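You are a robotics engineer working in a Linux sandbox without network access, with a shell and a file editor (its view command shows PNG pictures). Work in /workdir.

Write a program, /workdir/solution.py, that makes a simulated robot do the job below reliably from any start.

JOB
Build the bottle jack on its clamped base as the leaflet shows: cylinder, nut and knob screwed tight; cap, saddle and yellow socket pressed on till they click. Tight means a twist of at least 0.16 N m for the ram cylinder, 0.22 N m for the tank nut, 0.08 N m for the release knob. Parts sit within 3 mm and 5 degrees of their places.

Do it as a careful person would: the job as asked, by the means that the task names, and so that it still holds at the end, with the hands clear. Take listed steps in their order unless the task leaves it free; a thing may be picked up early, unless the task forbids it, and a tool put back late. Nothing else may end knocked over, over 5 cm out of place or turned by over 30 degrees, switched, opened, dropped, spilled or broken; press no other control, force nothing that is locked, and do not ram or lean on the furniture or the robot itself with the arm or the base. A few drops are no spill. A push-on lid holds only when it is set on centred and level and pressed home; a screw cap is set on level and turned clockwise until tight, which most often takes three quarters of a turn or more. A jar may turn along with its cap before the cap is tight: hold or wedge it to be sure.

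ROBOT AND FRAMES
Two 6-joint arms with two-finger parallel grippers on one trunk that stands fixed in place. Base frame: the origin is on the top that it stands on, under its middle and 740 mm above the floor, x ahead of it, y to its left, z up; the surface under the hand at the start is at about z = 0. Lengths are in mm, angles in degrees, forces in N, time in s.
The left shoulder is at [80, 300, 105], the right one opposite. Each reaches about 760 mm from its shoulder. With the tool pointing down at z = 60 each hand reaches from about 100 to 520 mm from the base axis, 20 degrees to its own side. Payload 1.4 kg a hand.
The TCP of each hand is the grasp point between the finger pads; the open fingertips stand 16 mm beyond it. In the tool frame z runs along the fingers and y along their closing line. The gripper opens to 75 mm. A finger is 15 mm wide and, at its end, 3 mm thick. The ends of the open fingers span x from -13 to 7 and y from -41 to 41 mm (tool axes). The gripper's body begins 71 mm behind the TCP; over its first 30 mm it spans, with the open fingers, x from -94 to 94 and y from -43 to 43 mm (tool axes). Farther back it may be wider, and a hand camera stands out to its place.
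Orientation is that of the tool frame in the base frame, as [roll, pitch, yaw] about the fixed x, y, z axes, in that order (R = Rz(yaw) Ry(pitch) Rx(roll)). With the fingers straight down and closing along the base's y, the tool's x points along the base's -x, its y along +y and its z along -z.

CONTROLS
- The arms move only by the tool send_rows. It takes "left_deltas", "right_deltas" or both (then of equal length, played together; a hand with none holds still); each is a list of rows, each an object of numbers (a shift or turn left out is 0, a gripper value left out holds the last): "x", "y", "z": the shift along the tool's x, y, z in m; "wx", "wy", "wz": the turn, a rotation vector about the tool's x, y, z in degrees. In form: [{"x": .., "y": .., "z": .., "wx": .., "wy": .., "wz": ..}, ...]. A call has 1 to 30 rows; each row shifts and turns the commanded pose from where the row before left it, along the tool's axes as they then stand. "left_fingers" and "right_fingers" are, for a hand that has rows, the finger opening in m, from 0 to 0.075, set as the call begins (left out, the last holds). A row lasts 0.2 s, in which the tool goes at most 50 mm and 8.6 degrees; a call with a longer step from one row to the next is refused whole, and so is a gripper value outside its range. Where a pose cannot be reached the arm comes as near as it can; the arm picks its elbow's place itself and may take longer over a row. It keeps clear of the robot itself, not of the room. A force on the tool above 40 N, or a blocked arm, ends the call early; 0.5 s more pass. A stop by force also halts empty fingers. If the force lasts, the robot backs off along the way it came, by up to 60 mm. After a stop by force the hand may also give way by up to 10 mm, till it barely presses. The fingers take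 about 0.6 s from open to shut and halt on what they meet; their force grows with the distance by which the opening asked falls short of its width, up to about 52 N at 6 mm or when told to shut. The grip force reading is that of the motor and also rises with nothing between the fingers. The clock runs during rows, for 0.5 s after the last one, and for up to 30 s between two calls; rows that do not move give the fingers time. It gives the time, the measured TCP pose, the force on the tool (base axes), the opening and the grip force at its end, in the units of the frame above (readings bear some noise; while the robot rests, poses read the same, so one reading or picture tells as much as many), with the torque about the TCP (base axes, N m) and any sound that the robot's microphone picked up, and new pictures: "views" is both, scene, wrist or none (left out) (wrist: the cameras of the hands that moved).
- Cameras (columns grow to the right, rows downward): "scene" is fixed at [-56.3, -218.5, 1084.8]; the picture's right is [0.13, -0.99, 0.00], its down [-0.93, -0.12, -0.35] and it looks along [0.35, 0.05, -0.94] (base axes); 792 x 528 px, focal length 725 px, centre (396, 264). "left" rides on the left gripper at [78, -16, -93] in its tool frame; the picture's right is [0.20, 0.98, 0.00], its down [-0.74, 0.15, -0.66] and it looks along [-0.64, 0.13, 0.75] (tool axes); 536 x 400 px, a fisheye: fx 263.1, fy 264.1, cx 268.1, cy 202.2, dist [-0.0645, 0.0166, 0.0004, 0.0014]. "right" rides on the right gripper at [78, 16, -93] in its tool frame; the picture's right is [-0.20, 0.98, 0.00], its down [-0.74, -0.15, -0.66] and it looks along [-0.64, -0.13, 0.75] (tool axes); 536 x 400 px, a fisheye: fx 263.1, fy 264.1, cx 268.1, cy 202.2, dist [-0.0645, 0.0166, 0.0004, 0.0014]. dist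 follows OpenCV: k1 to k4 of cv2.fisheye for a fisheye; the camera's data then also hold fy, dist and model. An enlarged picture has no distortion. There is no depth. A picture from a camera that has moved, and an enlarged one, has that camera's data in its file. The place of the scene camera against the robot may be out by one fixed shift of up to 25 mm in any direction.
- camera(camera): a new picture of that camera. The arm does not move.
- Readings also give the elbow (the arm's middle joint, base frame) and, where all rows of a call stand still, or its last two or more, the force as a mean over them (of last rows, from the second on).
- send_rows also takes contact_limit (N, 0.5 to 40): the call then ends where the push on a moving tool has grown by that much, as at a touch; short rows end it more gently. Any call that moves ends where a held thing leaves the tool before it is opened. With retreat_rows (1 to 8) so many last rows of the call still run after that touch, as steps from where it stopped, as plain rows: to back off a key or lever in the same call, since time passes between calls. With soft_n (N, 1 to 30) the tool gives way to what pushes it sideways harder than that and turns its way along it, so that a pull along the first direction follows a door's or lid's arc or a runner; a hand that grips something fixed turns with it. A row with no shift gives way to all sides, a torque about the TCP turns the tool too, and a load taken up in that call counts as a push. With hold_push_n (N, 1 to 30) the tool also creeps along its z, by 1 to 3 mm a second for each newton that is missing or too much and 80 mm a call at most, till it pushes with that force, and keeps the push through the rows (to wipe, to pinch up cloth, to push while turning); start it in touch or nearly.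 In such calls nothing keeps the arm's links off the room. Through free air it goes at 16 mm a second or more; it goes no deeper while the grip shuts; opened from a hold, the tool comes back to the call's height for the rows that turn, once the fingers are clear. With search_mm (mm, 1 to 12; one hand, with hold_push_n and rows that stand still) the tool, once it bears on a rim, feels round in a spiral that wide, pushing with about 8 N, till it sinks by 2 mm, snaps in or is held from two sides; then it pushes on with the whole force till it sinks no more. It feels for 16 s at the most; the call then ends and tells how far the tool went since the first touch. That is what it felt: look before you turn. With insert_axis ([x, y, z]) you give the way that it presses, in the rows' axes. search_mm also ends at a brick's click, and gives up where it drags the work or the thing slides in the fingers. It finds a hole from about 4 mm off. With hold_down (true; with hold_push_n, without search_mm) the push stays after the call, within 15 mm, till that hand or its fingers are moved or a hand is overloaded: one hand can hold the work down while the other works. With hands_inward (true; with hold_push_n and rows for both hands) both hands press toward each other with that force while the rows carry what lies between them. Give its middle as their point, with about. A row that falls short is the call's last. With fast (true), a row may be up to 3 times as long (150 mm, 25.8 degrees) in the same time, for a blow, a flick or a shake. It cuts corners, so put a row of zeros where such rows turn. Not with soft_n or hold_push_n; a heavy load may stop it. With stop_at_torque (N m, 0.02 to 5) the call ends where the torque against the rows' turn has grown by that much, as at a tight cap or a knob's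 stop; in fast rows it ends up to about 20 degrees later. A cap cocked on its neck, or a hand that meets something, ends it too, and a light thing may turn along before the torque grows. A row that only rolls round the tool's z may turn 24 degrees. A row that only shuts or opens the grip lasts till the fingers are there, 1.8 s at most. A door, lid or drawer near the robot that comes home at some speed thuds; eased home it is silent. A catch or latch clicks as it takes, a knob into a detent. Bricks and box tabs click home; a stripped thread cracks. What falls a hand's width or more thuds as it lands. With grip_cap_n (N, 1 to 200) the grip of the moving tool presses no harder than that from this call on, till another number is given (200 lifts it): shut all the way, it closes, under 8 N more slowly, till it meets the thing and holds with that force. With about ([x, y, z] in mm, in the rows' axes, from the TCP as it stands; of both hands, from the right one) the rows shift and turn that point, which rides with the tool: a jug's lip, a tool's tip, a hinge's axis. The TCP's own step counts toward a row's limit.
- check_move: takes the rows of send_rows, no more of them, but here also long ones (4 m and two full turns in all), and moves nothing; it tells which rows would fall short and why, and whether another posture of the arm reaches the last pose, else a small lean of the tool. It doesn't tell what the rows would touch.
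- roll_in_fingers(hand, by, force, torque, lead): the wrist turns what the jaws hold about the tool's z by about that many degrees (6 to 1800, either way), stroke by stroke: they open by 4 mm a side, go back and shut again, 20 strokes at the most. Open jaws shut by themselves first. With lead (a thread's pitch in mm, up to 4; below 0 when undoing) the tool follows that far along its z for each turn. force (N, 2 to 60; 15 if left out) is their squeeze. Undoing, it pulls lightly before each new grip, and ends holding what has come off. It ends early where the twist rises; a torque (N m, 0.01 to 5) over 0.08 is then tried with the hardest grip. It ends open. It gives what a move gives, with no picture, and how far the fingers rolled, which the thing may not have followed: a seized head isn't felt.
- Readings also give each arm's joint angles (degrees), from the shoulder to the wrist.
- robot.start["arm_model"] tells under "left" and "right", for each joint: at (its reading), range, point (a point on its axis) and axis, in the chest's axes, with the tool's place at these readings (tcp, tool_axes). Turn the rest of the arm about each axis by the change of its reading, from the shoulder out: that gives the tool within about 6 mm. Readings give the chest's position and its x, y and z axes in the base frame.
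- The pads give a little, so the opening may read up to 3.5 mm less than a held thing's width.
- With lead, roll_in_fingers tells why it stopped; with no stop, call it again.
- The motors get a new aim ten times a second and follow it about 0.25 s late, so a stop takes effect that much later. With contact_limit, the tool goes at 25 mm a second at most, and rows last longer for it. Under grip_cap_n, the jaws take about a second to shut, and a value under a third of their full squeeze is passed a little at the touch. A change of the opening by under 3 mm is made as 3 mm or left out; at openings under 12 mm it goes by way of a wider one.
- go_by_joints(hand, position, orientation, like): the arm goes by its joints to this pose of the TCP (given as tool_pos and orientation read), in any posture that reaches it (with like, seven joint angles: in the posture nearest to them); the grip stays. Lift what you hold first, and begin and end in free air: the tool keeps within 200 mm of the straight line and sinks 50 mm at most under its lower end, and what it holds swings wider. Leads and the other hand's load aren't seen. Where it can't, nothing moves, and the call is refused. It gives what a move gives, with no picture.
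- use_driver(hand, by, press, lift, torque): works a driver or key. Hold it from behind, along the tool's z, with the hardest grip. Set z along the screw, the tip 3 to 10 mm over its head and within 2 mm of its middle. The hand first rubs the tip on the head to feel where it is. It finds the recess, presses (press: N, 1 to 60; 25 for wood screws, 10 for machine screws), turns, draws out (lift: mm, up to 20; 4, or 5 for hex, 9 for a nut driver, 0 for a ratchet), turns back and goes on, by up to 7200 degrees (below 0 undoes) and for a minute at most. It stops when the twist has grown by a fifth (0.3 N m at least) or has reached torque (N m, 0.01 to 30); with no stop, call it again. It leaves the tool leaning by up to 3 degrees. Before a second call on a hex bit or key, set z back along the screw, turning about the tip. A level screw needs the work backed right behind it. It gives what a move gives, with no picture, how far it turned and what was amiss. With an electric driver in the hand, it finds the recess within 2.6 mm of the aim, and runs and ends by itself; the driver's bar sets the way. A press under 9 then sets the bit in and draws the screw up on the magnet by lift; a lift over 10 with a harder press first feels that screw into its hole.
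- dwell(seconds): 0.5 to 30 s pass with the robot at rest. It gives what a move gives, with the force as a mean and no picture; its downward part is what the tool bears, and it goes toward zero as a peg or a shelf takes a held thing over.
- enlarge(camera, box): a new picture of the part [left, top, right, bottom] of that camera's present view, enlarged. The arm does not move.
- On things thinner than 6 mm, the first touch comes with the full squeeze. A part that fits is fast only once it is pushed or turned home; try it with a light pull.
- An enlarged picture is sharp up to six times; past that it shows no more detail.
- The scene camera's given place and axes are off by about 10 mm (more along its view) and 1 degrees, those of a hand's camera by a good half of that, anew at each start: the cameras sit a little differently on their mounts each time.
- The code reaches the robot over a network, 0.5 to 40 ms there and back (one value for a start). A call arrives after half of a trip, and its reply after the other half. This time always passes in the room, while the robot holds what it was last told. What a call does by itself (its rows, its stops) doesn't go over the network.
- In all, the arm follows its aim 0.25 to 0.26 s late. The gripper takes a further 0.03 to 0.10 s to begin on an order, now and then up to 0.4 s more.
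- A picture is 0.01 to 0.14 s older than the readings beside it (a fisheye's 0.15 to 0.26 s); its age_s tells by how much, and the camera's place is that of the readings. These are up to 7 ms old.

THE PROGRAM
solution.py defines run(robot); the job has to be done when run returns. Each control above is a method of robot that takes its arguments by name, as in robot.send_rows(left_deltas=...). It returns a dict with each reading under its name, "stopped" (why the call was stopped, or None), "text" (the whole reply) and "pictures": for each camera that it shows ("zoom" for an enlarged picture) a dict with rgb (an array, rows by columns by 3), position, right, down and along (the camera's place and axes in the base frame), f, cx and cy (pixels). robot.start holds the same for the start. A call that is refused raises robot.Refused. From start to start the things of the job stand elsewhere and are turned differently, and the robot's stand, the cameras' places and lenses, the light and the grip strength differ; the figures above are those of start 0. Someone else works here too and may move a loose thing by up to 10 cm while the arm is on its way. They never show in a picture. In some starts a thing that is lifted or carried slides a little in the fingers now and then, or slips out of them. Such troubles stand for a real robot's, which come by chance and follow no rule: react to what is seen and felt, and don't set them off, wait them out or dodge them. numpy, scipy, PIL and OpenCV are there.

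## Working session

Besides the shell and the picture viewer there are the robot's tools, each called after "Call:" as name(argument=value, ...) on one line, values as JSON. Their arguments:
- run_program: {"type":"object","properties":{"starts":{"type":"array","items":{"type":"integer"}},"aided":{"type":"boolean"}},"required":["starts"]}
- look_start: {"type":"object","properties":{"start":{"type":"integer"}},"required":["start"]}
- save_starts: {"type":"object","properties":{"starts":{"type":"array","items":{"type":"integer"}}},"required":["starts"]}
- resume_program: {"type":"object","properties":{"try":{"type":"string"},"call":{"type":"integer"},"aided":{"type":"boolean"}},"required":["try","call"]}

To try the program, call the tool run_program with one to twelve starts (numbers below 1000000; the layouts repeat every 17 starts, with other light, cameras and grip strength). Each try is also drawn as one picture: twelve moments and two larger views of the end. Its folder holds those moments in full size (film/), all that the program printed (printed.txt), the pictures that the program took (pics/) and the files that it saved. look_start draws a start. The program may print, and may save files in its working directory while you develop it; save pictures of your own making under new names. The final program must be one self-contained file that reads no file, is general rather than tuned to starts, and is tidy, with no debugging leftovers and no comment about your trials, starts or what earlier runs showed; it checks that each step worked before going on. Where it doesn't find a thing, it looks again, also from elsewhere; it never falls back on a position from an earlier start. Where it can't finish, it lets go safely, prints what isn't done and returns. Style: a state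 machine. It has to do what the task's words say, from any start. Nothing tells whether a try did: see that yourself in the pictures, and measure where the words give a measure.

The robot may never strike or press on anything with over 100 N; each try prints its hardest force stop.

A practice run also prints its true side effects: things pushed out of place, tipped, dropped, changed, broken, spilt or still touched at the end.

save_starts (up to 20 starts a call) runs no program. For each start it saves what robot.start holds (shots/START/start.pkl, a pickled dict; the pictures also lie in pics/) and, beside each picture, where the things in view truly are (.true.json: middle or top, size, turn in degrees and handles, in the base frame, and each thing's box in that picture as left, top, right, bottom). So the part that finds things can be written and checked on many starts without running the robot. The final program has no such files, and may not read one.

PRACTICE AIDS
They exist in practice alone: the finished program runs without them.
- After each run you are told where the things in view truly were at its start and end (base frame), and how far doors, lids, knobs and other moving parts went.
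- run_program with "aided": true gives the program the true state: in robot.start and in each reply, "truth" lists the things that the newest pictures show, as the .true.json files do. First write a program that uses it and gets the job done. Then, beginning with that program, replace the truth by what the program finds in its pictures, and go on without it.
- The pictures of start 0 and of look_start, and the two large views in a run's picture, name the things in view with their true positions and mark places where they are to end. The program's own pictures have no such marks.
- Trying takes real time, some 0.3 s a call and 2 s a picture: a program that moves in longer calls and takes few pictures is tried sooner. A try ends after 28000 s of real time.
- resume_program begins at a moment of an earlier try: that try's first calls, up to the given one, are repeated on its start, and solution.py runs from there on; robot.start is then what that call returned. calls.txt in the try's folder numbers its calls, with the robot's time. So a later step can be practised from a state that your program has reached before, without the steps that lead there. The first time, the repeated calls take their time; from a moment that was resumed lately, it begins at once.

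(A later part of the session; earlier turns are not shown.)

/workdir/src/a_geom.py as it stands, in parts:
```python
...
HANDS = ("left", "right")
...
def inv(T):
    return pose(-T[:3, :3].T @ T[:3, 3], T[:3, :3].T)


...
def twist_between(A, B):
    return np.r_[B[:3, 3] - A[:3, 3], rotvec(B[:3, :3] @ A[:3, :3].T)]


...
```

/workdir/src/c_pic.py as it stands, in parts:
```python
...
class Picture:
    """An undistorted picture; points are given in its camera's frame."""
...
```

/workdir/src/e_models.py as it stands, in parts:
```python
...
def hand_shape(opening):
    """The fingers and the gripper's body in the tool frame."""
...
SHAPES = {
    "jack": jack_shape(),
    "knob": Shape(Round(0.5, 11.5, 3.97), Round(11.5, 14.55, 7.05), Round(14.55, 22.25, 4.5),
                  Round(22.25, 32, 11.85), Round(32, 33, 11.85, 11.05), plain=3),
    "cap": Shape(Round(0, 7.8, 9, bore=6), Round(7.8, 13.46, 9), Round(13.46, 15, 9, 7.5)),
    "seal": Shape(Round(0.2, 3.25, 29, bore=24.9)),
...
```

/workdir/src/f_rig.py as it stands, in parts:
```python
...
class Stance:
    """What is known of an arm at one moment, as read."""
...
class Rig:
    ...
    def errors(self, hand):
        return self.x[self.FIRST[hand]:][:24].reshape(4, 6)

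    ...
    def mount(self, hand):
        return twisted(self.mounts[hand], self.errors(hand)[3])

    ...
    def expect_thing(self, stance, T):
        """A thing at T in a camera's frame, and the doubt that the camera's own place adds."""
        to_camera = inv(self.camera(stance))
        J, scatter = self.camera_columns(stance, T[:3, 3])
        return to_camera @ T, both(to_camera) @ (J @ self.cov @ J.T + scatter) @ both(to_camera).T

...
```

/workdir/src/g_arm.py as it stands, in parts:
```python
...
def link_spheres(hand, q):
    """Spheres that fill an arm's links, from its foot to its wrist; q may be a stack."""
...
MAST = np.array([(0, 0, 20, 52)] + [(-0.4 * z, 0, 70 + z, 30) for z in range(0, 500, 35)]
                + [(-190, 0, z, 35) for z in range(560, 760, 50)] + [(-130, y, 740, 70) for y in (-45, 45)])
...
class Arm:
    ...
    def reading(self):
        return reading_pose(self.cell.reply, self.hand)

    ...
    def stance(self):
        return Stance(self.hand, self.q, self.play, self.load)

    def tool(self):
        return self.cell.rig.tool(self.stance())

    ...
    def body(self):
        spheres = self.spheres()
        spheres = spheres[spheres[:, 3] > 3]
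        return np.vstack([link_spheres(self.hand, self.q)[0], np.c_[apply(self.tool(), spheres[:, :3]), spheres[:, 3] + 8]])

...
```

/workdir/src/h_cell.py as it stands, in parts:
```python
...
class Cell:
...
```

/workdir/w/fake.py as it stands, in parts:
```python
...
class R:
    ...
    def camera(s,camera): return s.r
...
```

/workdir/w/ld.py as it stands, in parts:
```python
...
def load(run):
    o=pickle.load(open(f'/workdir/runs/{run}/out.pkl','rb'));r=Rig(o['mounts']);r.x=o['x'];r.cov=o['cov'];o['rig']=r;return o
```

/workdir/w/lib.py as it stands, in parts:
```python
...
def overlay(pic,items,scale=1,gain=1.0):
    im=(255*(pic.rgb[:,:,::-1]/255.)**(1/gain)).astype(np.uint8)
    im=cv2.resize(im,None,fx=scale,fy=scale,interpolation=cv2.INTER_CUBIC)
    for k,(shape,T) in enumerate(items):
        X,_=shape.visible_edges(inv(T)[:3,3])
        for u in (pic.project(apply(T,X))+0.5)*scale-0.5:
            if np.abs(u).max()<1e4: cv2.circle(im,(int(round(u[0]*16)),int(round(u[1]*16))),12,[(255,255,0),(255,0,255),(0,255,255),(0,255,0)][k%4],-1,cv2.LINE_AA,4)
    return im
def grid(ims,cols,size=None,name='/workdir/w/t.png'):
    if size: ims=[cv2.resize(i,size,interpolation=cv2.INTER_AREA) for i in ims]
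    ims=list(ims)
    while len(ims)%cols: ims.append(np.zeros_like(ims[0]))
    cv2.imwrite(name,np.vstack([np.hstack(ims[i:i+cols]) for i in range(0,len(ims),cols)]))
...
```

View /workdir/w/t.png

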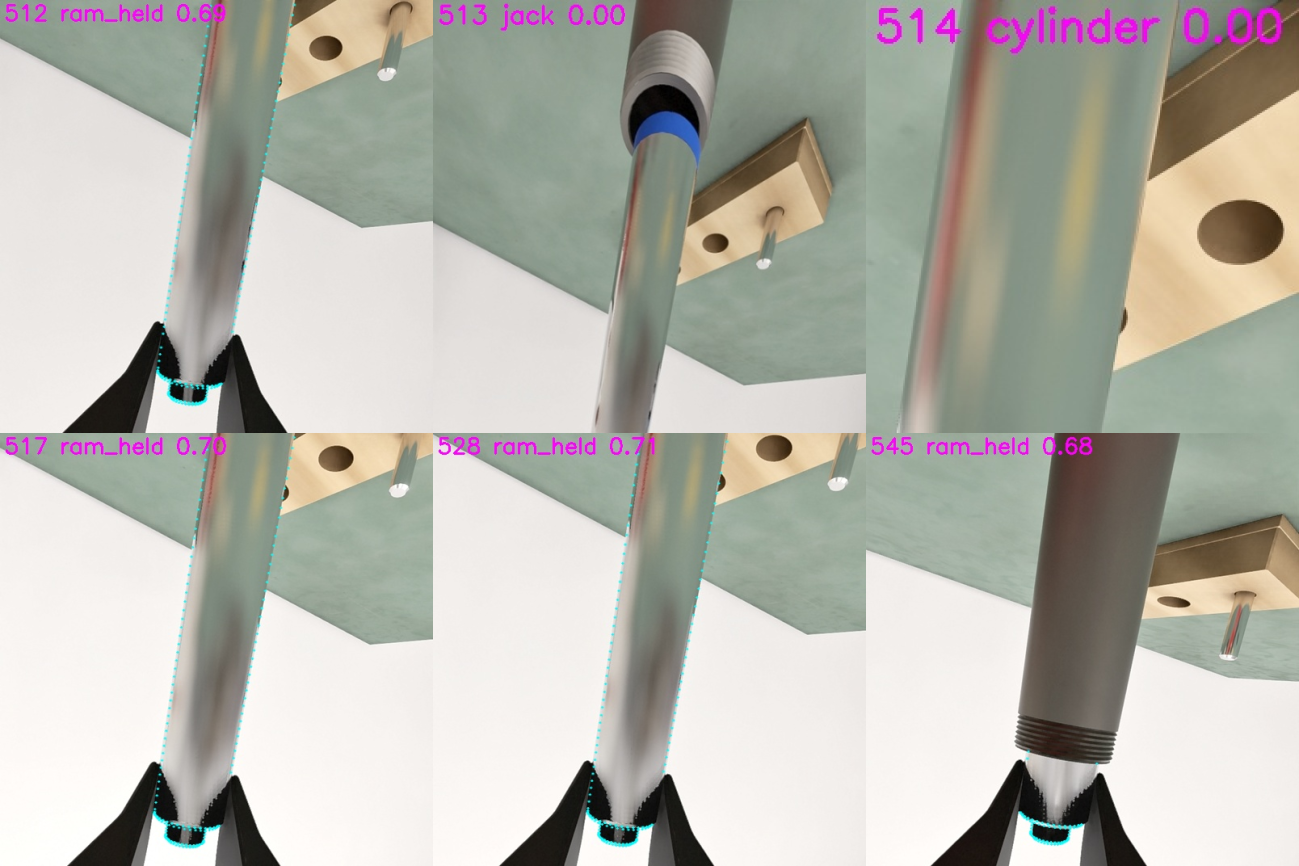

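```bash
cd /workdir; for r in 024_start100 024_start101 025_start102 025_start104 025_start105 025_start106 025_start107; do echo == $r; w/lg $r | awk '/STATE plan ram/{p=1} /STATE check ram/{p=0} p' | grep -E 'PLAN|jack|sight.*cyl|stalled' | sed 's/np.float64//' | cut -c1-110; done; cat src/f_rig.py src/d_kin.py
```

```text
== 024_start100
== 024_start101
494 PLAN ram -1.64 [('right', 30, (132.0), [355.0, -272.0, 18.0], 0)]
515 jack right 0.72 0.52 [1.04 0.14 -0.05 -0.01 -0.02 0.05]
516 sight right cylinder 0.71 0.3 0.49 [0.08 -0.22 -0.04 -0. -0.03 -0.01]
520 jack right 0.71 0.55 [1.14 0.23 0.06 -0.03 -0.04 0.03]
521 sight right cylinder 0.72 0.29 0.47 [0.18 -0.26 -0.19 -0.01 -0.03 -0.01]
546 stalled [-0.4 1.47 1.18] -0.0
== 025_start102
422 PLAN ram -1.81 [('left', 30, (132.0), [366.0, 48.0, 18.0], 0)]
442 jack left 0.78 0.53 [0.05 1.17 0.75 -0. -0.07 -0.01]
443 sight left cylinder 0.78 0.33 0.51 [0.33 -0.4 -0.37 -0.01 -0.11 -0.04]
447 jack left 0.79 0.54 [0. 0.95 0.19 0.02 -0.03 0.02]
448 sight left cylinder 0.76 0.34 0.51 [0.35 -0.29 -0.32 0.03 -0.08 -0.03]
469 stalled [-0.33 0.12 -0.72] -0.0
== 025_start104
428 PLAN ram -1.81 [('right', 30, (132.0), [374.0, -158.0, 18.0], 0)]
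448 jack right 0.79 0.53 [0.86 0.18 0.29 -0.03 -0.03 0.01]
449 sight right cylinder 0.82 0.32 0.55 [0.23 -0.05 -0.06 0.05 0. -0.]
453 jack right 0.78 0.53 [0.71 -0.17 0.1 -0.01 0.05 -0.04]
454 sight right cylinder 0.82 0.32 0.54 [0.19 0.02 0.23 0.06 -0.03 -0.]
474 stalled [0.23 0.46 -0.06] -0.0
== 025_start105
413 PLAN ram -1.93 [('right', 40, (131.0), [375.0, -54.0, 18.0], 0)]
438 jack right 0.78 0.41 [0.96 -0.19 0.03 -0.03 0.05 0.06]
439 sight right cylinder 0.73 0.17 0.33 [0.37 0.21 0.07 0.15 -0.05 -0.01]
443 jack right 0.75 0.45 [-0.11 0.07 0.04 -0.05 -0.05 0.07]
444 sight right cylinder 0.72 0.17 0.38 [0.64 0.36 0.08 0.2 -0.15 -0.]
470 stalled [1.05 -1.94 -0.67] -0.0
== 025_start106
446 PLAN ram -1.57 [('left', 30, (132.0), [363.0, 136.0, 18.0], 0)]
465 jack left 0.75 0.59 [0.66 0.61 0.38 -0.07 0. 0.03]
466 sight left cylinder 0.79 0.36 0.54 [-0.06 -0.2 -0.18 0.04 0.04 -0.02]
470 jack left 0.75 0.6 [0.18 0.69 -0.2 -0.06 -0.01 0.02]
471 sight left cylinder 0.79 0.36 0.54 [-0.08 -0.17 0.01 0.04 0.04 -0.01]
496 stalled [-0.67 2.14 -0.9] -0.0
== 025_start107
424 PLAN ram -1.89 [('left', 40, (131.0), [367.0, 36.0, 18.0], 0)]
444 jack left 0.81 0.32 [0.29 0.45 0.71 -0.11 0.1 -0.08]
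445 sight left cylinder 0.75 0.11 0.22 [-0.45 0.13 -0.31 -0.07 0.02 0.]
449 jack left 0.8 0.33 [-0.35 0.21 0.31 -0.07 0.02 -0.06]
450 sight left cylinder 0.7 0.11 0.24 [-0.04 0.17 0.36 -0.09 -0.1 0.03]
475 stalled [1.63 1.57 0.68] -0.0
# ---------------------------------------------------------------------------
# Self-calibration: where the hands and cameras truly are, given the readings
# ---------------------------------------------------------------------------

LINK_MASSES = ((1, 1.47, 0.5), (2, 0.98, 0.5), (3, 0.47, 0.7), (4, 0.40, 0.8))
HAND_MASS = 0.7
FIRST_JOINT_PLAY = 0.11
JOINT_SCATTER = np.array([0.06, 0.035, 0.035, 0.05, 0.05, 0.05])


def gravity_torques(points, axes, tool, load):
    weights = [(k, mass, points[k] + (points[k + 1] - points[k]) * share) for k, mass, share in LINK_MASSES]
    weights += [(5, HAND_MASS, apply(tool, (-40, 0, -85))), (5, load, tool[:3, 3])]
    torques = np.zeros(6)
    for k, mass, place in weights:
        arm = place - points[:k + 1]
        torques[:k + 1] += 9.81e-3 * mass * (arm[:, 0] * axes[:k + 1, 1] - arm[:, 1] * axes[:k + 1, 0])
    return torques


def turn_columns(points, axes, at):
    """The twist at a point for one degree about each of these axes."""
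    return np.vstack([np.radians(np.cross(axes, at - points)).T, axes.T])


def twist_columns(R, origin, at):
    """The twist at a point for a unit twist along the axes R through an origin."""
    return np.hstack([np.vstack([R, np.zeros((3, 3))]), turn_columns(origin, R.T, at)])


def both(R):
    return np.kron(np.eye(2), R[:3, :3])


class Stance:
    """What is known of an arm at one moment, as read."""

    def __init__(self, hand, q, play=0.0, load=0.0):
        self.hand, self.q, self.play = hand, q, play
        self.torques = gravity_torques(*chain(hand, q), load)


class Rig:
    """Least-squares estimate of the jack's place and of the errors of arms and cameras.

    Each arm has joint offsets, a foot twist, joint flex and a camera twist, six numbers each.
    """

    FIRST = {"scene": 3, "left": 9, "right": 33}

    def __init__(self, mounts):
        self.mounts = mounts
        arm_mean = np.r_[0, 0.4, 0.4, 0, 0, 0, 0, 0, -1.5, 0, -1.0, 0, 0, 0.036, 0.03, 0.25, 0.8, 2.0, np.zeros(6)]
        arm_sigma = np.r_[1.5, 0.7, 0.8, 2.5, 1.2, 3.5, 1, 1.2, 1.5, 0.3, 0.5, 0.1,
                          0.01, 0.008, 0.025, 0.08, 0.15, 0.6, 5, 5, 5, 0.5, 0.5, 0.5]
        self.mean = np.r_[350, 0, -90, np.zeros(6), arm_mean, arm_mean]
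        self.sigma = np.r_[1000, 1000, 200, 18, 18, 18, 1, 1, 1, arm_sigma, arm_sigma]
        self.x, self.cov, self.sightings = self.mean.copy(), np.diag(self.sigma ** 2), []

    def errors(self, hand):
        return self.x[self.FIRST[hand]:][:24].reshape(4, 6)

    def jack(self):
        return pose((self.x[0], self.x[1], 0), rot(EZ * self.x[2]))

    def foot(self, hand):
        return twisted(pose(ARM_FOOT[hand]), self.errors(hand)[1]) @ pose(-ARM_FOOT[hand])

    def mount(self, hand):
        return twisted(self.mounts[hand], self.errors(hand)[3])

    def scene(self):
        return twisted(self.mounts["scene"], self.x[3:9])

    def true_joints(self, stance):
        offsets, _, flex, _ = self.errors(stance.hand)
        return stance.q + offsets + flex * stance.torques + np.r_[stance.play, np.zeros(5)]

    def tool(self, stance):
        return self.foot(stance.hand) @ forward(stance.hand, self.true_joints(stance))

    def camera(self, stance):
        return self.scene() if stance is None else self.tool(stance) @ self.mount(stance.hand)

    def joints(self, hand, T):
        """Joint readings that bring the tool to about these true poses."""
        return joints_for(hand, inv(self.foot(hand)) @ T) - self.errors(hand)[0]

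    def reading_for(self, hand, T, play, load):
        """The pose that the arm reads when its tool truly is at T."""
        wanted = joints_for(hand, inv(self.foot(hand)) @ T)
        q = wanted - self.errors(hand)[0]
        return forward(hand, q + wanted - self.true_joints(Stance(hand, q, play, load)))

    def camera_columns(self, stance, at):
        """How the estimate moves a point that rides with a camera, and that point's scatter."""
        J = np.zeros((6, len(self.x)))
        if stance is None:
            J[:, 3:9] = twist_columns(np.eye(3), self.scene()[:3, 3], at)
            return J, spreads(0.1, 0.1, 0.1, 0.02, 0.02, 0.02)
        points, axes, tool = chain(stance.hand, self.true_joints(stance))
        foot = self.foot(stance.hand)
        joints = turn_columns(apply(foot, points), axes @ foot[:3, :3].T, at)
        tool = foot @ tool
        J[:, self.FIRST[stance.hand]:][:, :24] = np.hstack([
            joints, twist_columns(np.eye(3), ARM_FOOT[stance.hand], at), joints * stance.torques,
            twist_columns(tool[:3, :3], (tool @ self.mount(stance.hand))[:3, 3], at)])
        return J, (joints * JOINT_SCATTER ** 2) @ joints.T + spreads(0.12, 0.12, 0.12, 0.03, 0.03, 0.03)

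    def expect_jack(self, stance):
        """The jack in a camera's frame, its dependence on the estimate, and its scatter."""
        jack, to_camera = self.jack(), inv(self.camera(stance))
        J, scatter = self.camera_columns(stance, jack[:3, 3])
        J[[0, 1, 5], [0, 1, 2]] = -1
        return to_camera @ jack, -both(to_camera) @ J, both(to_camera) @ scatter @ both(to_camera).T

    def expect_fingers(self, stance):
        """The tool in its own camera's frame, likewise."""
        mount, J = self.mount(stance.hand), np.zeros((6, len(self.x)))
        J[:, self.FIRST[stance.hand] + 18:][:, :6] = -both(inv(mount)) @ twist_columns(np.eye(3), mount[:3, 3], np.zeros(3))
        return inv(mount), J, spreads(0.1, 0.1, 0.3, 0.3, 0.3, 0.1)

    def expect_thing(self, stance, T):
        """A thing at T in a camera's frame, and the doubt that the camera's own place adds."""
        to_camera = inv(self.camera(stance))
        J, scatter = self.camera_columns(stance, T[:3, 3])
        return to_camera @ T, both(to_camera) @ (J @ self.cov @ J.T + scatter) @ both(to_camera).T

    def prior(self, expect, stance):
        T, J, scatter = expect(stance)
        return T, 2 * (J @ self.cov @ J.T + scatter)

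    def learn(self, expect, stance, fit):
        self.sightings.append({"expect": expect, "stance": stance, "fit": (fit.T, fit.info, fit.pull), "x": None})
        for _ in range(5):
            H, g = np.diag(self.sigma ** -2.0), self.mean / self.sigma ** 2
            for s in self.sightings:
                if s["x"] is None or np.abs(s["x"] - self.x).max() > 0.4:
                    (T, J, scatter), (seen, info, pull) = s["expect"](s["stance"]), s["fit"]
                    soften = np.linalg.inv(np.eye(6) + info @ scatter)
                    s.update(x=self.x, H=J.T @ soften @ info @ J,
                             g=J.T @ soften @ (info @ (twist_between(T, seen) + J @ self.x) + pull))
                H, g = H + s["H"], g + s["g"]
            before, self.cov = self.x, np.linalg.inv(H)
            self.x = self.cov @ g
            if np.abs(before - self.x).max() < 0.4:
                break


# ---------------------------------------------------------------------------
# Arm kinematics. Joint angles are zero with the upper arm upright, the forearm
# ahead and the fingers down; both arms turn about the same axes.
# ---------------------------------------------------------------------------

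ARM_FOOT = {"left": np.array([60.0, 300.0, 0.0]), "right": np.array([60.0, -300.0, 0.0])}
JOINT_POINTS = np.array([(0, 0, 64.1), (20, 0, 105), (20, 0, 369), (265, 0, 429), (265, 0, 355), (265, 0, 319.75)])
JOINT_AXES = np.array([EZ, EY, EY, EY, EX, EZ])
TOOL_AT_ZERO = pose((221, 0, 188.75), np.diag([-1.0, 1.0, -1.0]))
WRIST_IN_TOOL = np.array([-44.0, 0.0, -166.25])
JOINT_LOW = np.array([-148.0, -88.0, -88.0, -178.0, -88.0, -118.0])
JOINT_HIGH = np.array([148.0, 118.0, 85.0, -2.0, 88.0, 118.0])
JOINT_STIFFNESS = np.radians([80.0, 80.0, 80.0, 10.0, 10.0, 10.0])
GRAVITY = 9.81


def chain(hand, q):
    """Joint points, joint axes and the tool pose at these joint angles."""
    T, points, axes = pose(ARM_FOOT[hand]), [], []
    for point, axis, angle in zip(JOINT_POINTS, JOINT_AXES, q):
        points.append(apply(T, point))
        axes.append(T[:3, :3] @ axis)
        R = rot(axis * angle)
        T = T @ pose(point - R @ point, R)
    return np.array(points), np.array(axes), T @ TOOL_AT_ZERO


def forward(hand, q):
    """The tool pose at these joint angles; q may be a stack."""
    q, T = np.radians(q), pose(ARM_FOOT[hand])
    for k, (point, axis) in enumerate(zip(JOINT_POINTS, JOINT_AXES)):
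        angle, K = q[..., k, None, None], np.zeros((4, 4))
        K[:3, :3], K[:3, 3] = skew(axis), -skew(axis) @ point
        T = T @ (np.eye(4) + np.sin(angle) * K + (1 - np.cos(angle)) * (K @ K))
    return T @ TOOL_AT_ZERO


def joints_for(hand, T):
    """Joint angles for one tool pose or a stack of them; NaN where the arm is too short."""
    R = T[..., :3, :3]
    w = T[..., :3, 3] + R @ WRIST_IN_TOOL - ARM_FOOT[hand]
    yaw = np.arctan2(w[..., 1], w[..., 0])
    c, s = np.cos(yaw)[..., None], np.sin(yaw)[..., None]
    M = R * [-1, 1, -1]
    ahead, aside = c * M[..., 0, :] + s * M[..., 1, :], c * M[..., 1, :] - s * M[..., 0, :]
    pitch = np.arctan2(ahead[..., 2], M[..., 2, 2])
    r = np.hypot(w[..., 0], w[..., 1]) + 74 * np.sin(pitch) - 20
    z = w[..., 2] + 74 * np.cos(pitch) - 105
    upper, fore, span = 264.0, math.hypot(245, 60), np.hypot(r, z)
    with np.errstate(invalid="ignore"):
        bend = np.arccos((span ** 2 - upper ** 2 - fore ** 2) / (2 * upper * fore))
    shoulder = np.arctan2(r, z) - np.arctan2(fore * np.sin(bend), upper + fore * np.cos(bend))
    elbow = bend - math.atan2(245, 60)
    return np.degrees(np.stack([yaw, shoulder, elbow, pitch - shoulder - elbow,
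                                -np.arcsin(np.clip(aside[..., 2], -1, 1)),
                                np.arctan2(aside[..., 0], aside[..., 1])], -1))


def joint_margin(q):
    """Degrees left to the nearest joint limit or to the stretched elbow; below zero if out of reach."""
    margin = np.minimum(np.minimum(q - JOINT_LOW, JOINT_HIGH - q).min(-1), q[..., 2] + 58)
    return np.nan_to_num(margin, nan=-90.0)


def joint_leads(hand, q, force):
    """Degrees by which the aim must lead each soft joint for the tool to exert a force."""
    points, axes, tool = chain(hand, q)
    return np.cross(axes, tool[:3, 3] - points) @ force / 1000 / JOINT_STIFFNESS


def reading_pose(reply, hand):
    R = Rotation.from_euler("xyz", reply[hand + "_orientation"], degrees=True).as_matrix()
    return pose(reply[hand + "_tool_pos"], R)


def rows_along(poses):
    """Rows for send_rows that lead from the first of these poses through the others."""
    rows = []
    for A, B in zip(poses, poses[1:]):
        step = inv(A) @ B
        values = np.r_[step[:3, 3] / 1000, rotvec(step)]
        rows.append({k: round(float(v), 6) for k, v in zip(("x", "y", "z", "wx", "wy", "wz"), values)})
    return rows
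```

```bash
cd /workdir; cat w/lib.py; w/lg 025_start103 0 490 | grep -E '^[0-9]+ (jack|fingers) left' | cut -c1-90 | paste - - | head -30; grep -n "^54[0-5]\b" runs/025_start103/calls.txt | cut -c1-200; ls runs/025_start103/pics | tail -5
```

```text
import glob,pickle,sys,time,os
for _f in sorted(glob.glob('/workdir/src/[a-y]_*.py')): exec(compile(open(_f).read(),_f,'exec'))
np.set_printoptions(precision=2,suppress=True,linewidth=170)
def overlay(pic,items,scale=1,gain=1.0):
    im=(255*(pic.rgb[:,:,::-1]/255.)**(1/gain)).astype(np.uint8)
    im=cv2.resize(im,None,fx=scale,fy=scale,interpolation=cv2.INTER_CUBIC)
    for k,(shape,T) in enumerate(items):
        X,_=shape.visible_edges(inv(T)[:3,3])
        for u in (pic.project(apply(T,X))+0.5)*scale-0.5:
            if np.abs(u).max()<1e4: cv2.circle(im,(int(round(u[0]*16)),int(round(u[1]*16))),12,[(255,255,0),(255,0,255),(0,255,255),(0,255,0)][k%4],-1,cv2.LINE_AA,4)
    return im
def grid(ims,cols,size=None,name='/workdir/w/t.png'):
    if size: ims=[cv2.resize(i,size,interpolation=cv2.INTER_AREA) for i in ims]
    ims=list(ims)
    while len(ims)%cols: ims.append(np.zeros_like(ims[0]))
    cv2.imwrite(name,np.vstack([np.hstack(ims[i:i+cols]) for i in range(0,len(ims),cols)]))
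def log(*a): print(*[round(float(x),2) if isinstance(x,(float,np.floating)) else x for x in a])
def keep(*a): pass
def trace(*a): pass
def plot(series,size=(420,300),title='',line=False):
    im=np.full((size[1],size[0],3),255,np.uint8);A=np.vstack([np.c_[x,y] for x,y in series]);lo,hi=A.min(0),A.max(0)+1e-9
    f=lambda P:((np.array(P,float)-lo)/(hi-lo)*(size[0]-20,-(size[1]-40))+(10,size[1]-15)).astype(int)
    o=f((0,0));cv2.line(im,(int(o[0]),0),(int(o[0]),size[1]),(200,)*3);cv2.line(im,(0,int(o[1])),(size[0],int(o[1])),(200,)*3)
    for k,(x,y) in enumerate(series):
        c=[(200,0,0),(0,0,220),(0,150,0),(150,0,150),(0,150,200),(0,0,0)][k%6];P=f(np.c_[x,y])
        for p in P: cv2.circle(im,tuple(map(int,p)),2,c,-1)
        if line: cv2.polylines(im,[P.astype(np.int32)],False,c)
    cv2.putText(im,f'{title} x {lo[0]:.3g}..{hi[0]:.4g} y {lo[1]:.3g}..{hi[1]:.3g}',(3,14),0,.45,(0,0,0));cv2.rectangle(im,(0,0),size,(0,0,0));return im
def keep_wide(*a): pass
16 fingers left 24.7 0.85 [-6.32 2.54 -9.71 -0.73 0.12 -0.15]	17 jack left 0.8 0.89 [32.66 21.84 -6.51 -1.83 3.03 -3.84]
22 fingers left 74.9 0.9 [0.02 0.04 0.16 -0.08 0.14 -0.05]	23 jack left 0.79 1.0 [1.05 -3.63 -5.06 0.33 1.17 -0.34]
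26 jack left 0.81 1.0 [4.17 1.08 0.02 0.01 0.57 0.16]	30 jack left 0.83 1.0 [0.28 0.56 0.67 0.04 0.05 0.07]
33 jack left 0.81 0.99 [1.92 -0.18 0.6 0.06 0.43 0.03]	163 jack left 0.78 0.86 [0.71 -0.65 0.22 -0.05 0.17 0.02]
167 jack left 0.78 0.81 [-0.17 -0.11 -0.17 -0.06 0.11 0.]	291 jack left 0.76 0.77 [-0.47 0.06 -0.27 -0.07 0.06 0.08]
313 jack left 0.74 0.72 [0.23 -0.52 -0.21 0.14 0.14 0.09]	318 jack left 0.76 0.64 [-0.12 0.01 0.06 0.07 0.17 0.04]
338 jack left 0.76 0.68 [0.23 -0.17 -0.22 -0.01 0.09 0.03]	361 jack left 0.7 0.65 [0.4 -0.14 0.06 0.09 0. -0.08]
366 jack left 0.7 0.64 [0.21 -0.12 0.09 0.03 0.09 0.01]	382 jack left 0.72 0.7 [0.25 -0.09 -0.14 0.07 -0.03 -0.03]
403 jack left 0.74 0.39 [1.02 0.51 1.61 -0.06 0.24 -0.09]	408 jack left 0.75 0.43 [0.4 0.1 0.57 0.03 0.04 -0.05]
488 jack left 0.73 0.45 [-0.07 0.29 0.21 -0.11 0.01 -0.07]	
540:540 967.0 s send_rows
541:541 968.1 s send_rows
542:542 969.2 s send_rows
543:543 970.4 s send_rows
544:544 971.5 s send_rows
545:545 971.5 s enlarge
608_zoom.png
618_zoom.json
618_zoom.png
629_zoom.json
629_zoom.png
```

```bash
cd /workdir/w; cat > off.py <<'E'
from lib import *
import json
def load_state(run,tag):
    d=pickle.load(open(glob.glob(f'/workdir/runs/{run}*/state_{tag}.pkl')[0],'rb'))
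    recs={};f=open(glob.glob(f'/workdir/runs/{run}*/rec.pkl')[0],'rb')
    try:
        while 1: r=pickle.load(f);recs[r[0]]=r
    except EOFError: pass
    return d,recs
def make_cell(d,recs,call):
    reply={'pictures':d['lenses'],'text':''}
    last={}
    for h in HANDS:
        r=[v for k,v in recs.items() if k<=call and v[1]==h][-1];last[h]=r
        reply[h+'_tool_pos']=r[3][:3,3];reply[h+'_orientation']=Rotation.from_matrix(r[3][:3,:3]).as_euler('xyz',degrees=True);reply[h+'_gripper_width']=75
    class R: start=reply
    c=Cell(R);r=c.rig;r.mounts,r.x,r.mean,r.cov=d['mounts'],d['x'],d['mean'],d['cov'];c.things,c.built=dict(d['things']),d['built']
    for e,st,f in d['s']:
        s=None
        if st: s=Stance(st['hand'],st['q']);s.__dict__.update(st)
        r.sightings.append(dict(expect=getattr(r,e),stance=s,fit=f,x=None))
    for h,a in c.arms.items():
        a.aim,a.load,a.held=last[h][2],last[h][6],last[h][7]
    return c
E
python3 - <<'E'
from off import *
d,recs=load_state('025_start103','ram')
for call in (488,497,516,526,533,544):
    c=make_cell(d,recs,call);a=c.arms['left'];T,cov=c.rig.expect_thing(a.stance(),a.tool());print(call,a.q,np.sqrt(cov.diagonal()),a.stance().torques)
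print(c.rig.errors('left'));print(np.sqrt(c.rig.cov.diagonal())[9:33].reshape(4,6))
for s in c.rig.sightings:
    if s['stance'] and s['stance'].hand=='left' and s['expect'].__name__=='expect_jack': print(s['stance'].q.round(),s['stance'].torques,twist_between(s['expect'](s['stance'])[0],s['fit'][0]))
E
```

```text
488 [-19.51  32.55 -35.11 -11.84  17.09  50.32] [1.43 0.64 0.95 0.07 0.16 0.11] [ 0.    9.87  5.29  0.4  -0.17 -0.  ]
497 [ -4.4   36.55 -22.27 -74.06 -12.1   -4.18] [1.9  0.73 1.17 0.12 0.18 0.09] [ 0.   11.61  6.55  1.45  0.07 -0.  ]
516 [-14.5   -4.23   7.34 -65.97   0.15   3.11] [1.53 0.74 1.05 0.15 0.18 0.09] [ 0.    7.63  8.33  2.3   0.   -0.01]
526 [-14.    -4.5    9.12 -67.9   -0.33   3.07] [1.53 0.74 1.06 0.15 0.18 0.09] [ 0.    7.62  8.37  2.31  0.01 -0.01]
533 [-14.39  -6.79  21.32 -81.91   0.01   2.94] [1.52 0.78 1.08 0.15 0.17 0.1 ] [ 0.    7.41  8.54  2.41  0.   -0.01]
544 [-14.48  -2.23  34.98 -99.02   0.24   3.02] [1.52 0.71 1.12 0.15 0.17 0.1 ] [ 0.    7.81  8.19  2.38  0.   -0.01]
[[ 2.36  0.5   0.14 -0.1  -1.1  -3.19]
 [ 0.17 -0.17  0.25  0.19 -1.33  0.01]
 [ 0.    0.05  0.05  0.14  0.89  2.08]
 [-3.68  7.36  8.55  0.07  0.36  0.11]]
[[0.19 0.1  0.18 0.13 0.04 0.14]
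 [1.   0.95 0.55 0.06 0.09 0.1 ]
 [0.01 0.01 0.02 0.05 0.09 0.59]
 [0.13 0.22 0.18 0.03 0.04 0.12]]
[ -3. -11.  16. -38. -20.  81.] [ 0.    4.25  5.94  0.91  0.21 -0.02] [-1.42 -0.27 -0.91  0.09 -0.17  0.05]
[ -56.  -73.   54.  -31.   38. -114.] [ 0.   -2.69  5.46  1.2  -0.28  0.01] [-1.95 -0.52 -0.34  0.04 -0.23 -0.04]
[-71. -17.  16.  -7.  50. -89.] [ 0.    2.69  5.13  0.2  -0.53  0.  ] [ 0.28  0.34  0.1  -0.02  0.06  0.04]
[ 35.  -7.   9. -10. -49. 112.] [0.   4.11 5.22 0.24 0.52 0.  ] [-0.3   0.02  0.07 -0.04 -0.17  0.08]
[ 13. -53.  16.  -7. -30.  71.] [ 0.   -2.42  4.35  1.09  0.26 -0.02] [ 0.67 -0.17  0.14  0.1   0.18  0.03]
[-18.  28. -12. -26.   1.   5.] [ 0.    9.53  5.47  0.28 -0.01 -0.  ] [ 0.17  0.    0.09 -0.01 -0.    0.04]
[-18.  28. -10. -28.   1.   5.] [ 0.    9.53  5.46  0.28 -0.01 -0.  ] [-0.29  0.   -0.12 -0.03  0.04  0.04]
[-18.  27. -12. -25.   1.   5.] [ 0.    9.27  5.35  0.25 -0.01 -0.  ] [-0.61  0.13 -0.28 -0.06  0.04  0.12]
[-17.  42. -31. -12.   1. 110.] [ 0.   10.88  5.15  0.03  0.02 -0.  ] [ 0.17 -0.38 -0.34  0.01 -0.01  0.  ]
[-17.  43. -29. -14.  -0. 109.] [ 0.   10.93  5.14  0.02  0.03 -0.  ] [-0.16 -0.01 -0.12  0.01  0.07  0.01]
[-17.  42. -34.  -8.   0. 110.] [ 0.   10.8   5.09  0.02  0.02 -0.  ] [ 0.13 -0.22 -0.41 -0.04  0.04  0.03]
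[ -9.  48. -37. -11.   1.  73.] [ 0.   11.46  5.12  0.    0.02 -0.  ] [ 0.19 -0.2  -0.15  0.05 -0.01 -0.06]
[-10.  48. -33. -15.   1.  73.] [ 0.   11.47  5.11 -0.01  0.02  0.  ] [ 0.11 -0.21 -0.1   0.02  0.07  0.02]
[-10.  47. -38. -10.   1.  73.] [ 0.   11.35  5.11  0.03  0.02 -0.  ] [ 0.17 -0.21 -0.33  0.07 -0.04 -0.  ]
[-16.  37. -32. -19.  15.  47.] [ 0.   11.61  6.13  0.48 -0.17 -0.  ] [ 0.83  0.45  1.33 -0.03  0.21 -0.08]
[-16.  37. -29. -22.  15.  47.] [ 0.   11.65  6.16  0.48 -0.17 -0.  ] [ 0.35  0.08  0.49  0.04  0.04 -0.04]
[-20.  33. -35. -12.  17.  50.] [ 0.    9.88  5.29  0.4  -0.17 -0.  ] [-0.06  0.26  0.18 -0.1   0.01 -0.06]
```

```bash
cd /workdir/w; ls ../runs/025_start103/pics | grep png | tr '\n' ' ' | cut -c1-1500; sed -n 1,60p ../src/c_pic.py
```

```text
000_left.png 000_right.png 000_scene.png 007_zoom.png 011_zoom.png 012_zoom.png 013_zoom.png 014_zoom.png 021_zoom.png 022_zoom.png 023_zoom.png 028_zoom.png 029_zoom.png 030_zoom.png 033_zoom.png 034_zoom.png 038_zoom.png 039_zoom.png 042_zoom.png 043_zoom.png 048_zoom.png 049_zoom.png 050_zoom.png 055_zoom.png 056_zoom.png 057_zoom.png 060_zoom.png 061_zoom.png 065_zoom.png 066_zoom.png 069_zoom.png 070_zoom.png 072_zoom.png 073_zoom.png 075_zoom.png 076_zoom.png 077_zoom.png 078_zoom.png 080_zoom.png 081_zoom.png 083_zoom.png 086_zoom.png 087_zoom.png 088_zoom.png 089_zoom.png 090_zoom.png 091_zoom.png 092_zoom.png 093_zoom.png 094_zoom.png 095_zoom.png 096_zoom.png 100_zoom.png 101_zoom.png 102_zoom.png 103_zoom.png 104_zoom.png 106_zoom.png 107_zoom.png 108_zoom.png 110_zoom.png 113_zoom.png 115_zoom.png 120_zoom.png 123_zoom.png 127_zoom.png 131_zoom.png 132_zoom.png 137_zoom.png 142_zoom.png 143_zoom.png 145_zoom.png 146_zoom.png 148_zoom.png 149_zoom.png 152_zoom.png 153_zoom.png 155_zoom.png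 156_zoom.png 158_zoom.png 159_zoom.png 162_zoom.png 163_zoom.png 165_zoom.png 166_zoom.png 168_zoom.png 169_zoom.png 170_zoom.png 171_zoom.png 172_zoom.png 173_zoom.png 176_zoom.png 178_zoom.png 181_zoom.png 183_zoom.png 188_zoom.png 191_zoom.png 193_zoom.png 194_zoom.png 197_zoom.png 198_zoom.png 213_zoom.png 334_zoom.png 335_zoom.png 336_zoom.png 338_zoom.png 340_zoom.png 344_zoom.png 346_zoom.png 350_zoom.png 353_zoom.png 356_zoom.png 357_zoom.png 361_zoom.png 362_zoom.png 376
# ---------------------------------------------------------------------------
# Pictures, and fitting a shape's edges to them
# ---------------------------------------------------------------------------

CELLS = 12      # silhouette cells to a shape's radius
FAR = 4000.0
UNSEEN = np.float32(0.4)


def ramp(x, low, high):
    return np.clip((x - low) / (high - low), 0, 1)


class Picture:
    """An undistorted picture; points are given in its camera's frame."""

    def __init__(self, data, sharpest=math.inf):
        scale = max(0.5, min(1.0, math.ceil(8 * min(sharpest / data["f"], 1)) / 8))
        self.rgb = cv2.resize(np.ascontiguousarray(data["rgb"]), None, fx=scale, fy=scale, interpolation=cv2.INTER_AREA)
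        self.f, self.centre = scale * data["f"], scale * np.array([data["cx"], data["cy"]]) - 0.5
        self.size = np.array(self.rgb.shape[1::-1])
        self.told = camera_pose(data)
        self.tone = cv2.GaussianBlur(np.sqrt(self.rgb.astype(np.float32) + 12) * 20, (0, 0), 0.8)
        self.maps = {}
        self.grain = max(0.25, float(np.median(np.linalg.norm(np.diff(self.tone[::4], axis=1), axis=2))))

    def project(self, X):
        return self.centre + self.f * X[..., :2] / np.maximum(X[..., 2:], 1.0)

    def ray(self, uv):
        xy = (np.asarray(uv, float) - self.centre) / self.f
        return unit(np.concatenate([xy, np.ones_like(xy[..., :1])], -1))

    def contains(self, uv, border=3):
        return ((uv >= border) & (uv <= self.size - 1 - border)).all(-1)

    def colours(self):
        """How far each pixel shows each colour, from 0 to 1. Green is the table."""
        smooth = cv2.GaussianBlur(self.rgb.astype(np.float32), (0, 0), 0.8)
        (r, g, b), light = np.log(smooth + 6).transpose(2, 0, 1), smooth.mean(2)
        green = ramp(2 * g - r - b, 0.07, 0.15) * ramp(g - r, -0.02, 0.04) * ramp(light, 25, 45)
        table = green > 0.8
        if table.mean() > 0.1:
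            light, r, b = light / np.median(light[table]), r + np.median((g - r)[table]) - 0.15, b + np.median((g - b)[table]) - 0.12
        else:
            light /= 110
        red, plain = ramp(r - g, 0.5, 0.75), ramp(r - b, 0.6, 0.4)
        tan = ramp(r - g, 0.03, 0.1) * ramp(r - b, 0.2, 0.32) * ramp(g - b, 1.3, 1.0) * (1 - red)
        return {"green": green, "any": 1 - green, "red": red, "yellow": ramp(g - b, 0.65, 0.95) * (1 - red), "tan": tan,
                "pale": np.maximum(tan, plain * (1 - green) * ramp(light, 0.9, 1.2)),
                "black": plain * np.maximum((1 - green) * ramp(light, 1.4, 1.15), ramp(light, 0.5, 0.35)),
                "steel": plain * np.maximum(1 - green, ramp(light, 0.8, 0.6)),
                "white": ramp(r - b, 0.36, 0.22) * ramp(light, 1.2, 1.45)}

    def edge_normals(self, X, T):
        along = unit(self.project(X + 0.1 * T) - self.project(X))
        return along[..., ::-1] * (-1, 1)

    def edge_profiles(self, uv, normals, reach):
```

```bash
cd /workdir/w; cat >> off.py <<'E'
def pics_by_call(run):
    d=glob.glob(f'/workdir/runs/{run}*')[0]
    calls=[int(l.split()[0]) for l in open(d+'/calls.txt') if 'enlarge' in l]
    return dict(zip(calls,sorted(glob.glob(d+'/pics/*_zoom.png'),key=lambda f:int(os.path.basename(f).split('_')[0]))))
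def load_pic(f,c=None,hand=None,sharpest=math.inf):
    j=json.load(open(f[:-3]+'json'));j['rgb']=cv2.imread(f)[:,:,::-1];p=Picture(j,sharpest)
    if c:
        p.camera,p.stance=hand,c.stance(hand)
        p.robot=np.vstack([MAST]+[link_spheres(h,a.q)[0,:12] if h==hand else a.body() for h,a in c.arms.items()])
    return p
E
python3 - <<'E'
from off import *
d,recs=load_state('025_start103','ram');P=pics_by_call('025_start103');ims=[]
for call in (513,528,545):
    c=make_cell(d,recs,call);a=c.arms['left'];p=load_pic(P[call]);print(p.f,p.centre,p.size,twist_between(a.reading()@c.rig.mounts['left'],p.told))
    V=inv(c.rig.camera(a.stance()))
    ims.append(overlay(p,[(SHAPES[n],V@c.things[n]) for n in ('cylinder','rack','plunger')]+[(hand_shape(24),inv(c.rig.mount('left')))]))
grid(ims,3,(450,450))
E
```

```text
346.6 [240.2 615.4] [536 536] [ 0.05 -0.17 -0.09  0.   -0.02 -0.  ]
447.3 [262.6 465.9] [536 536] [-0.12 -0.07 -0.49 -0.01 -0.02  0.04]
445.4 [261.5 464.4] [536 536] [-0.18  0.25 -0.18 -0.01  0.03 -0.01]
```

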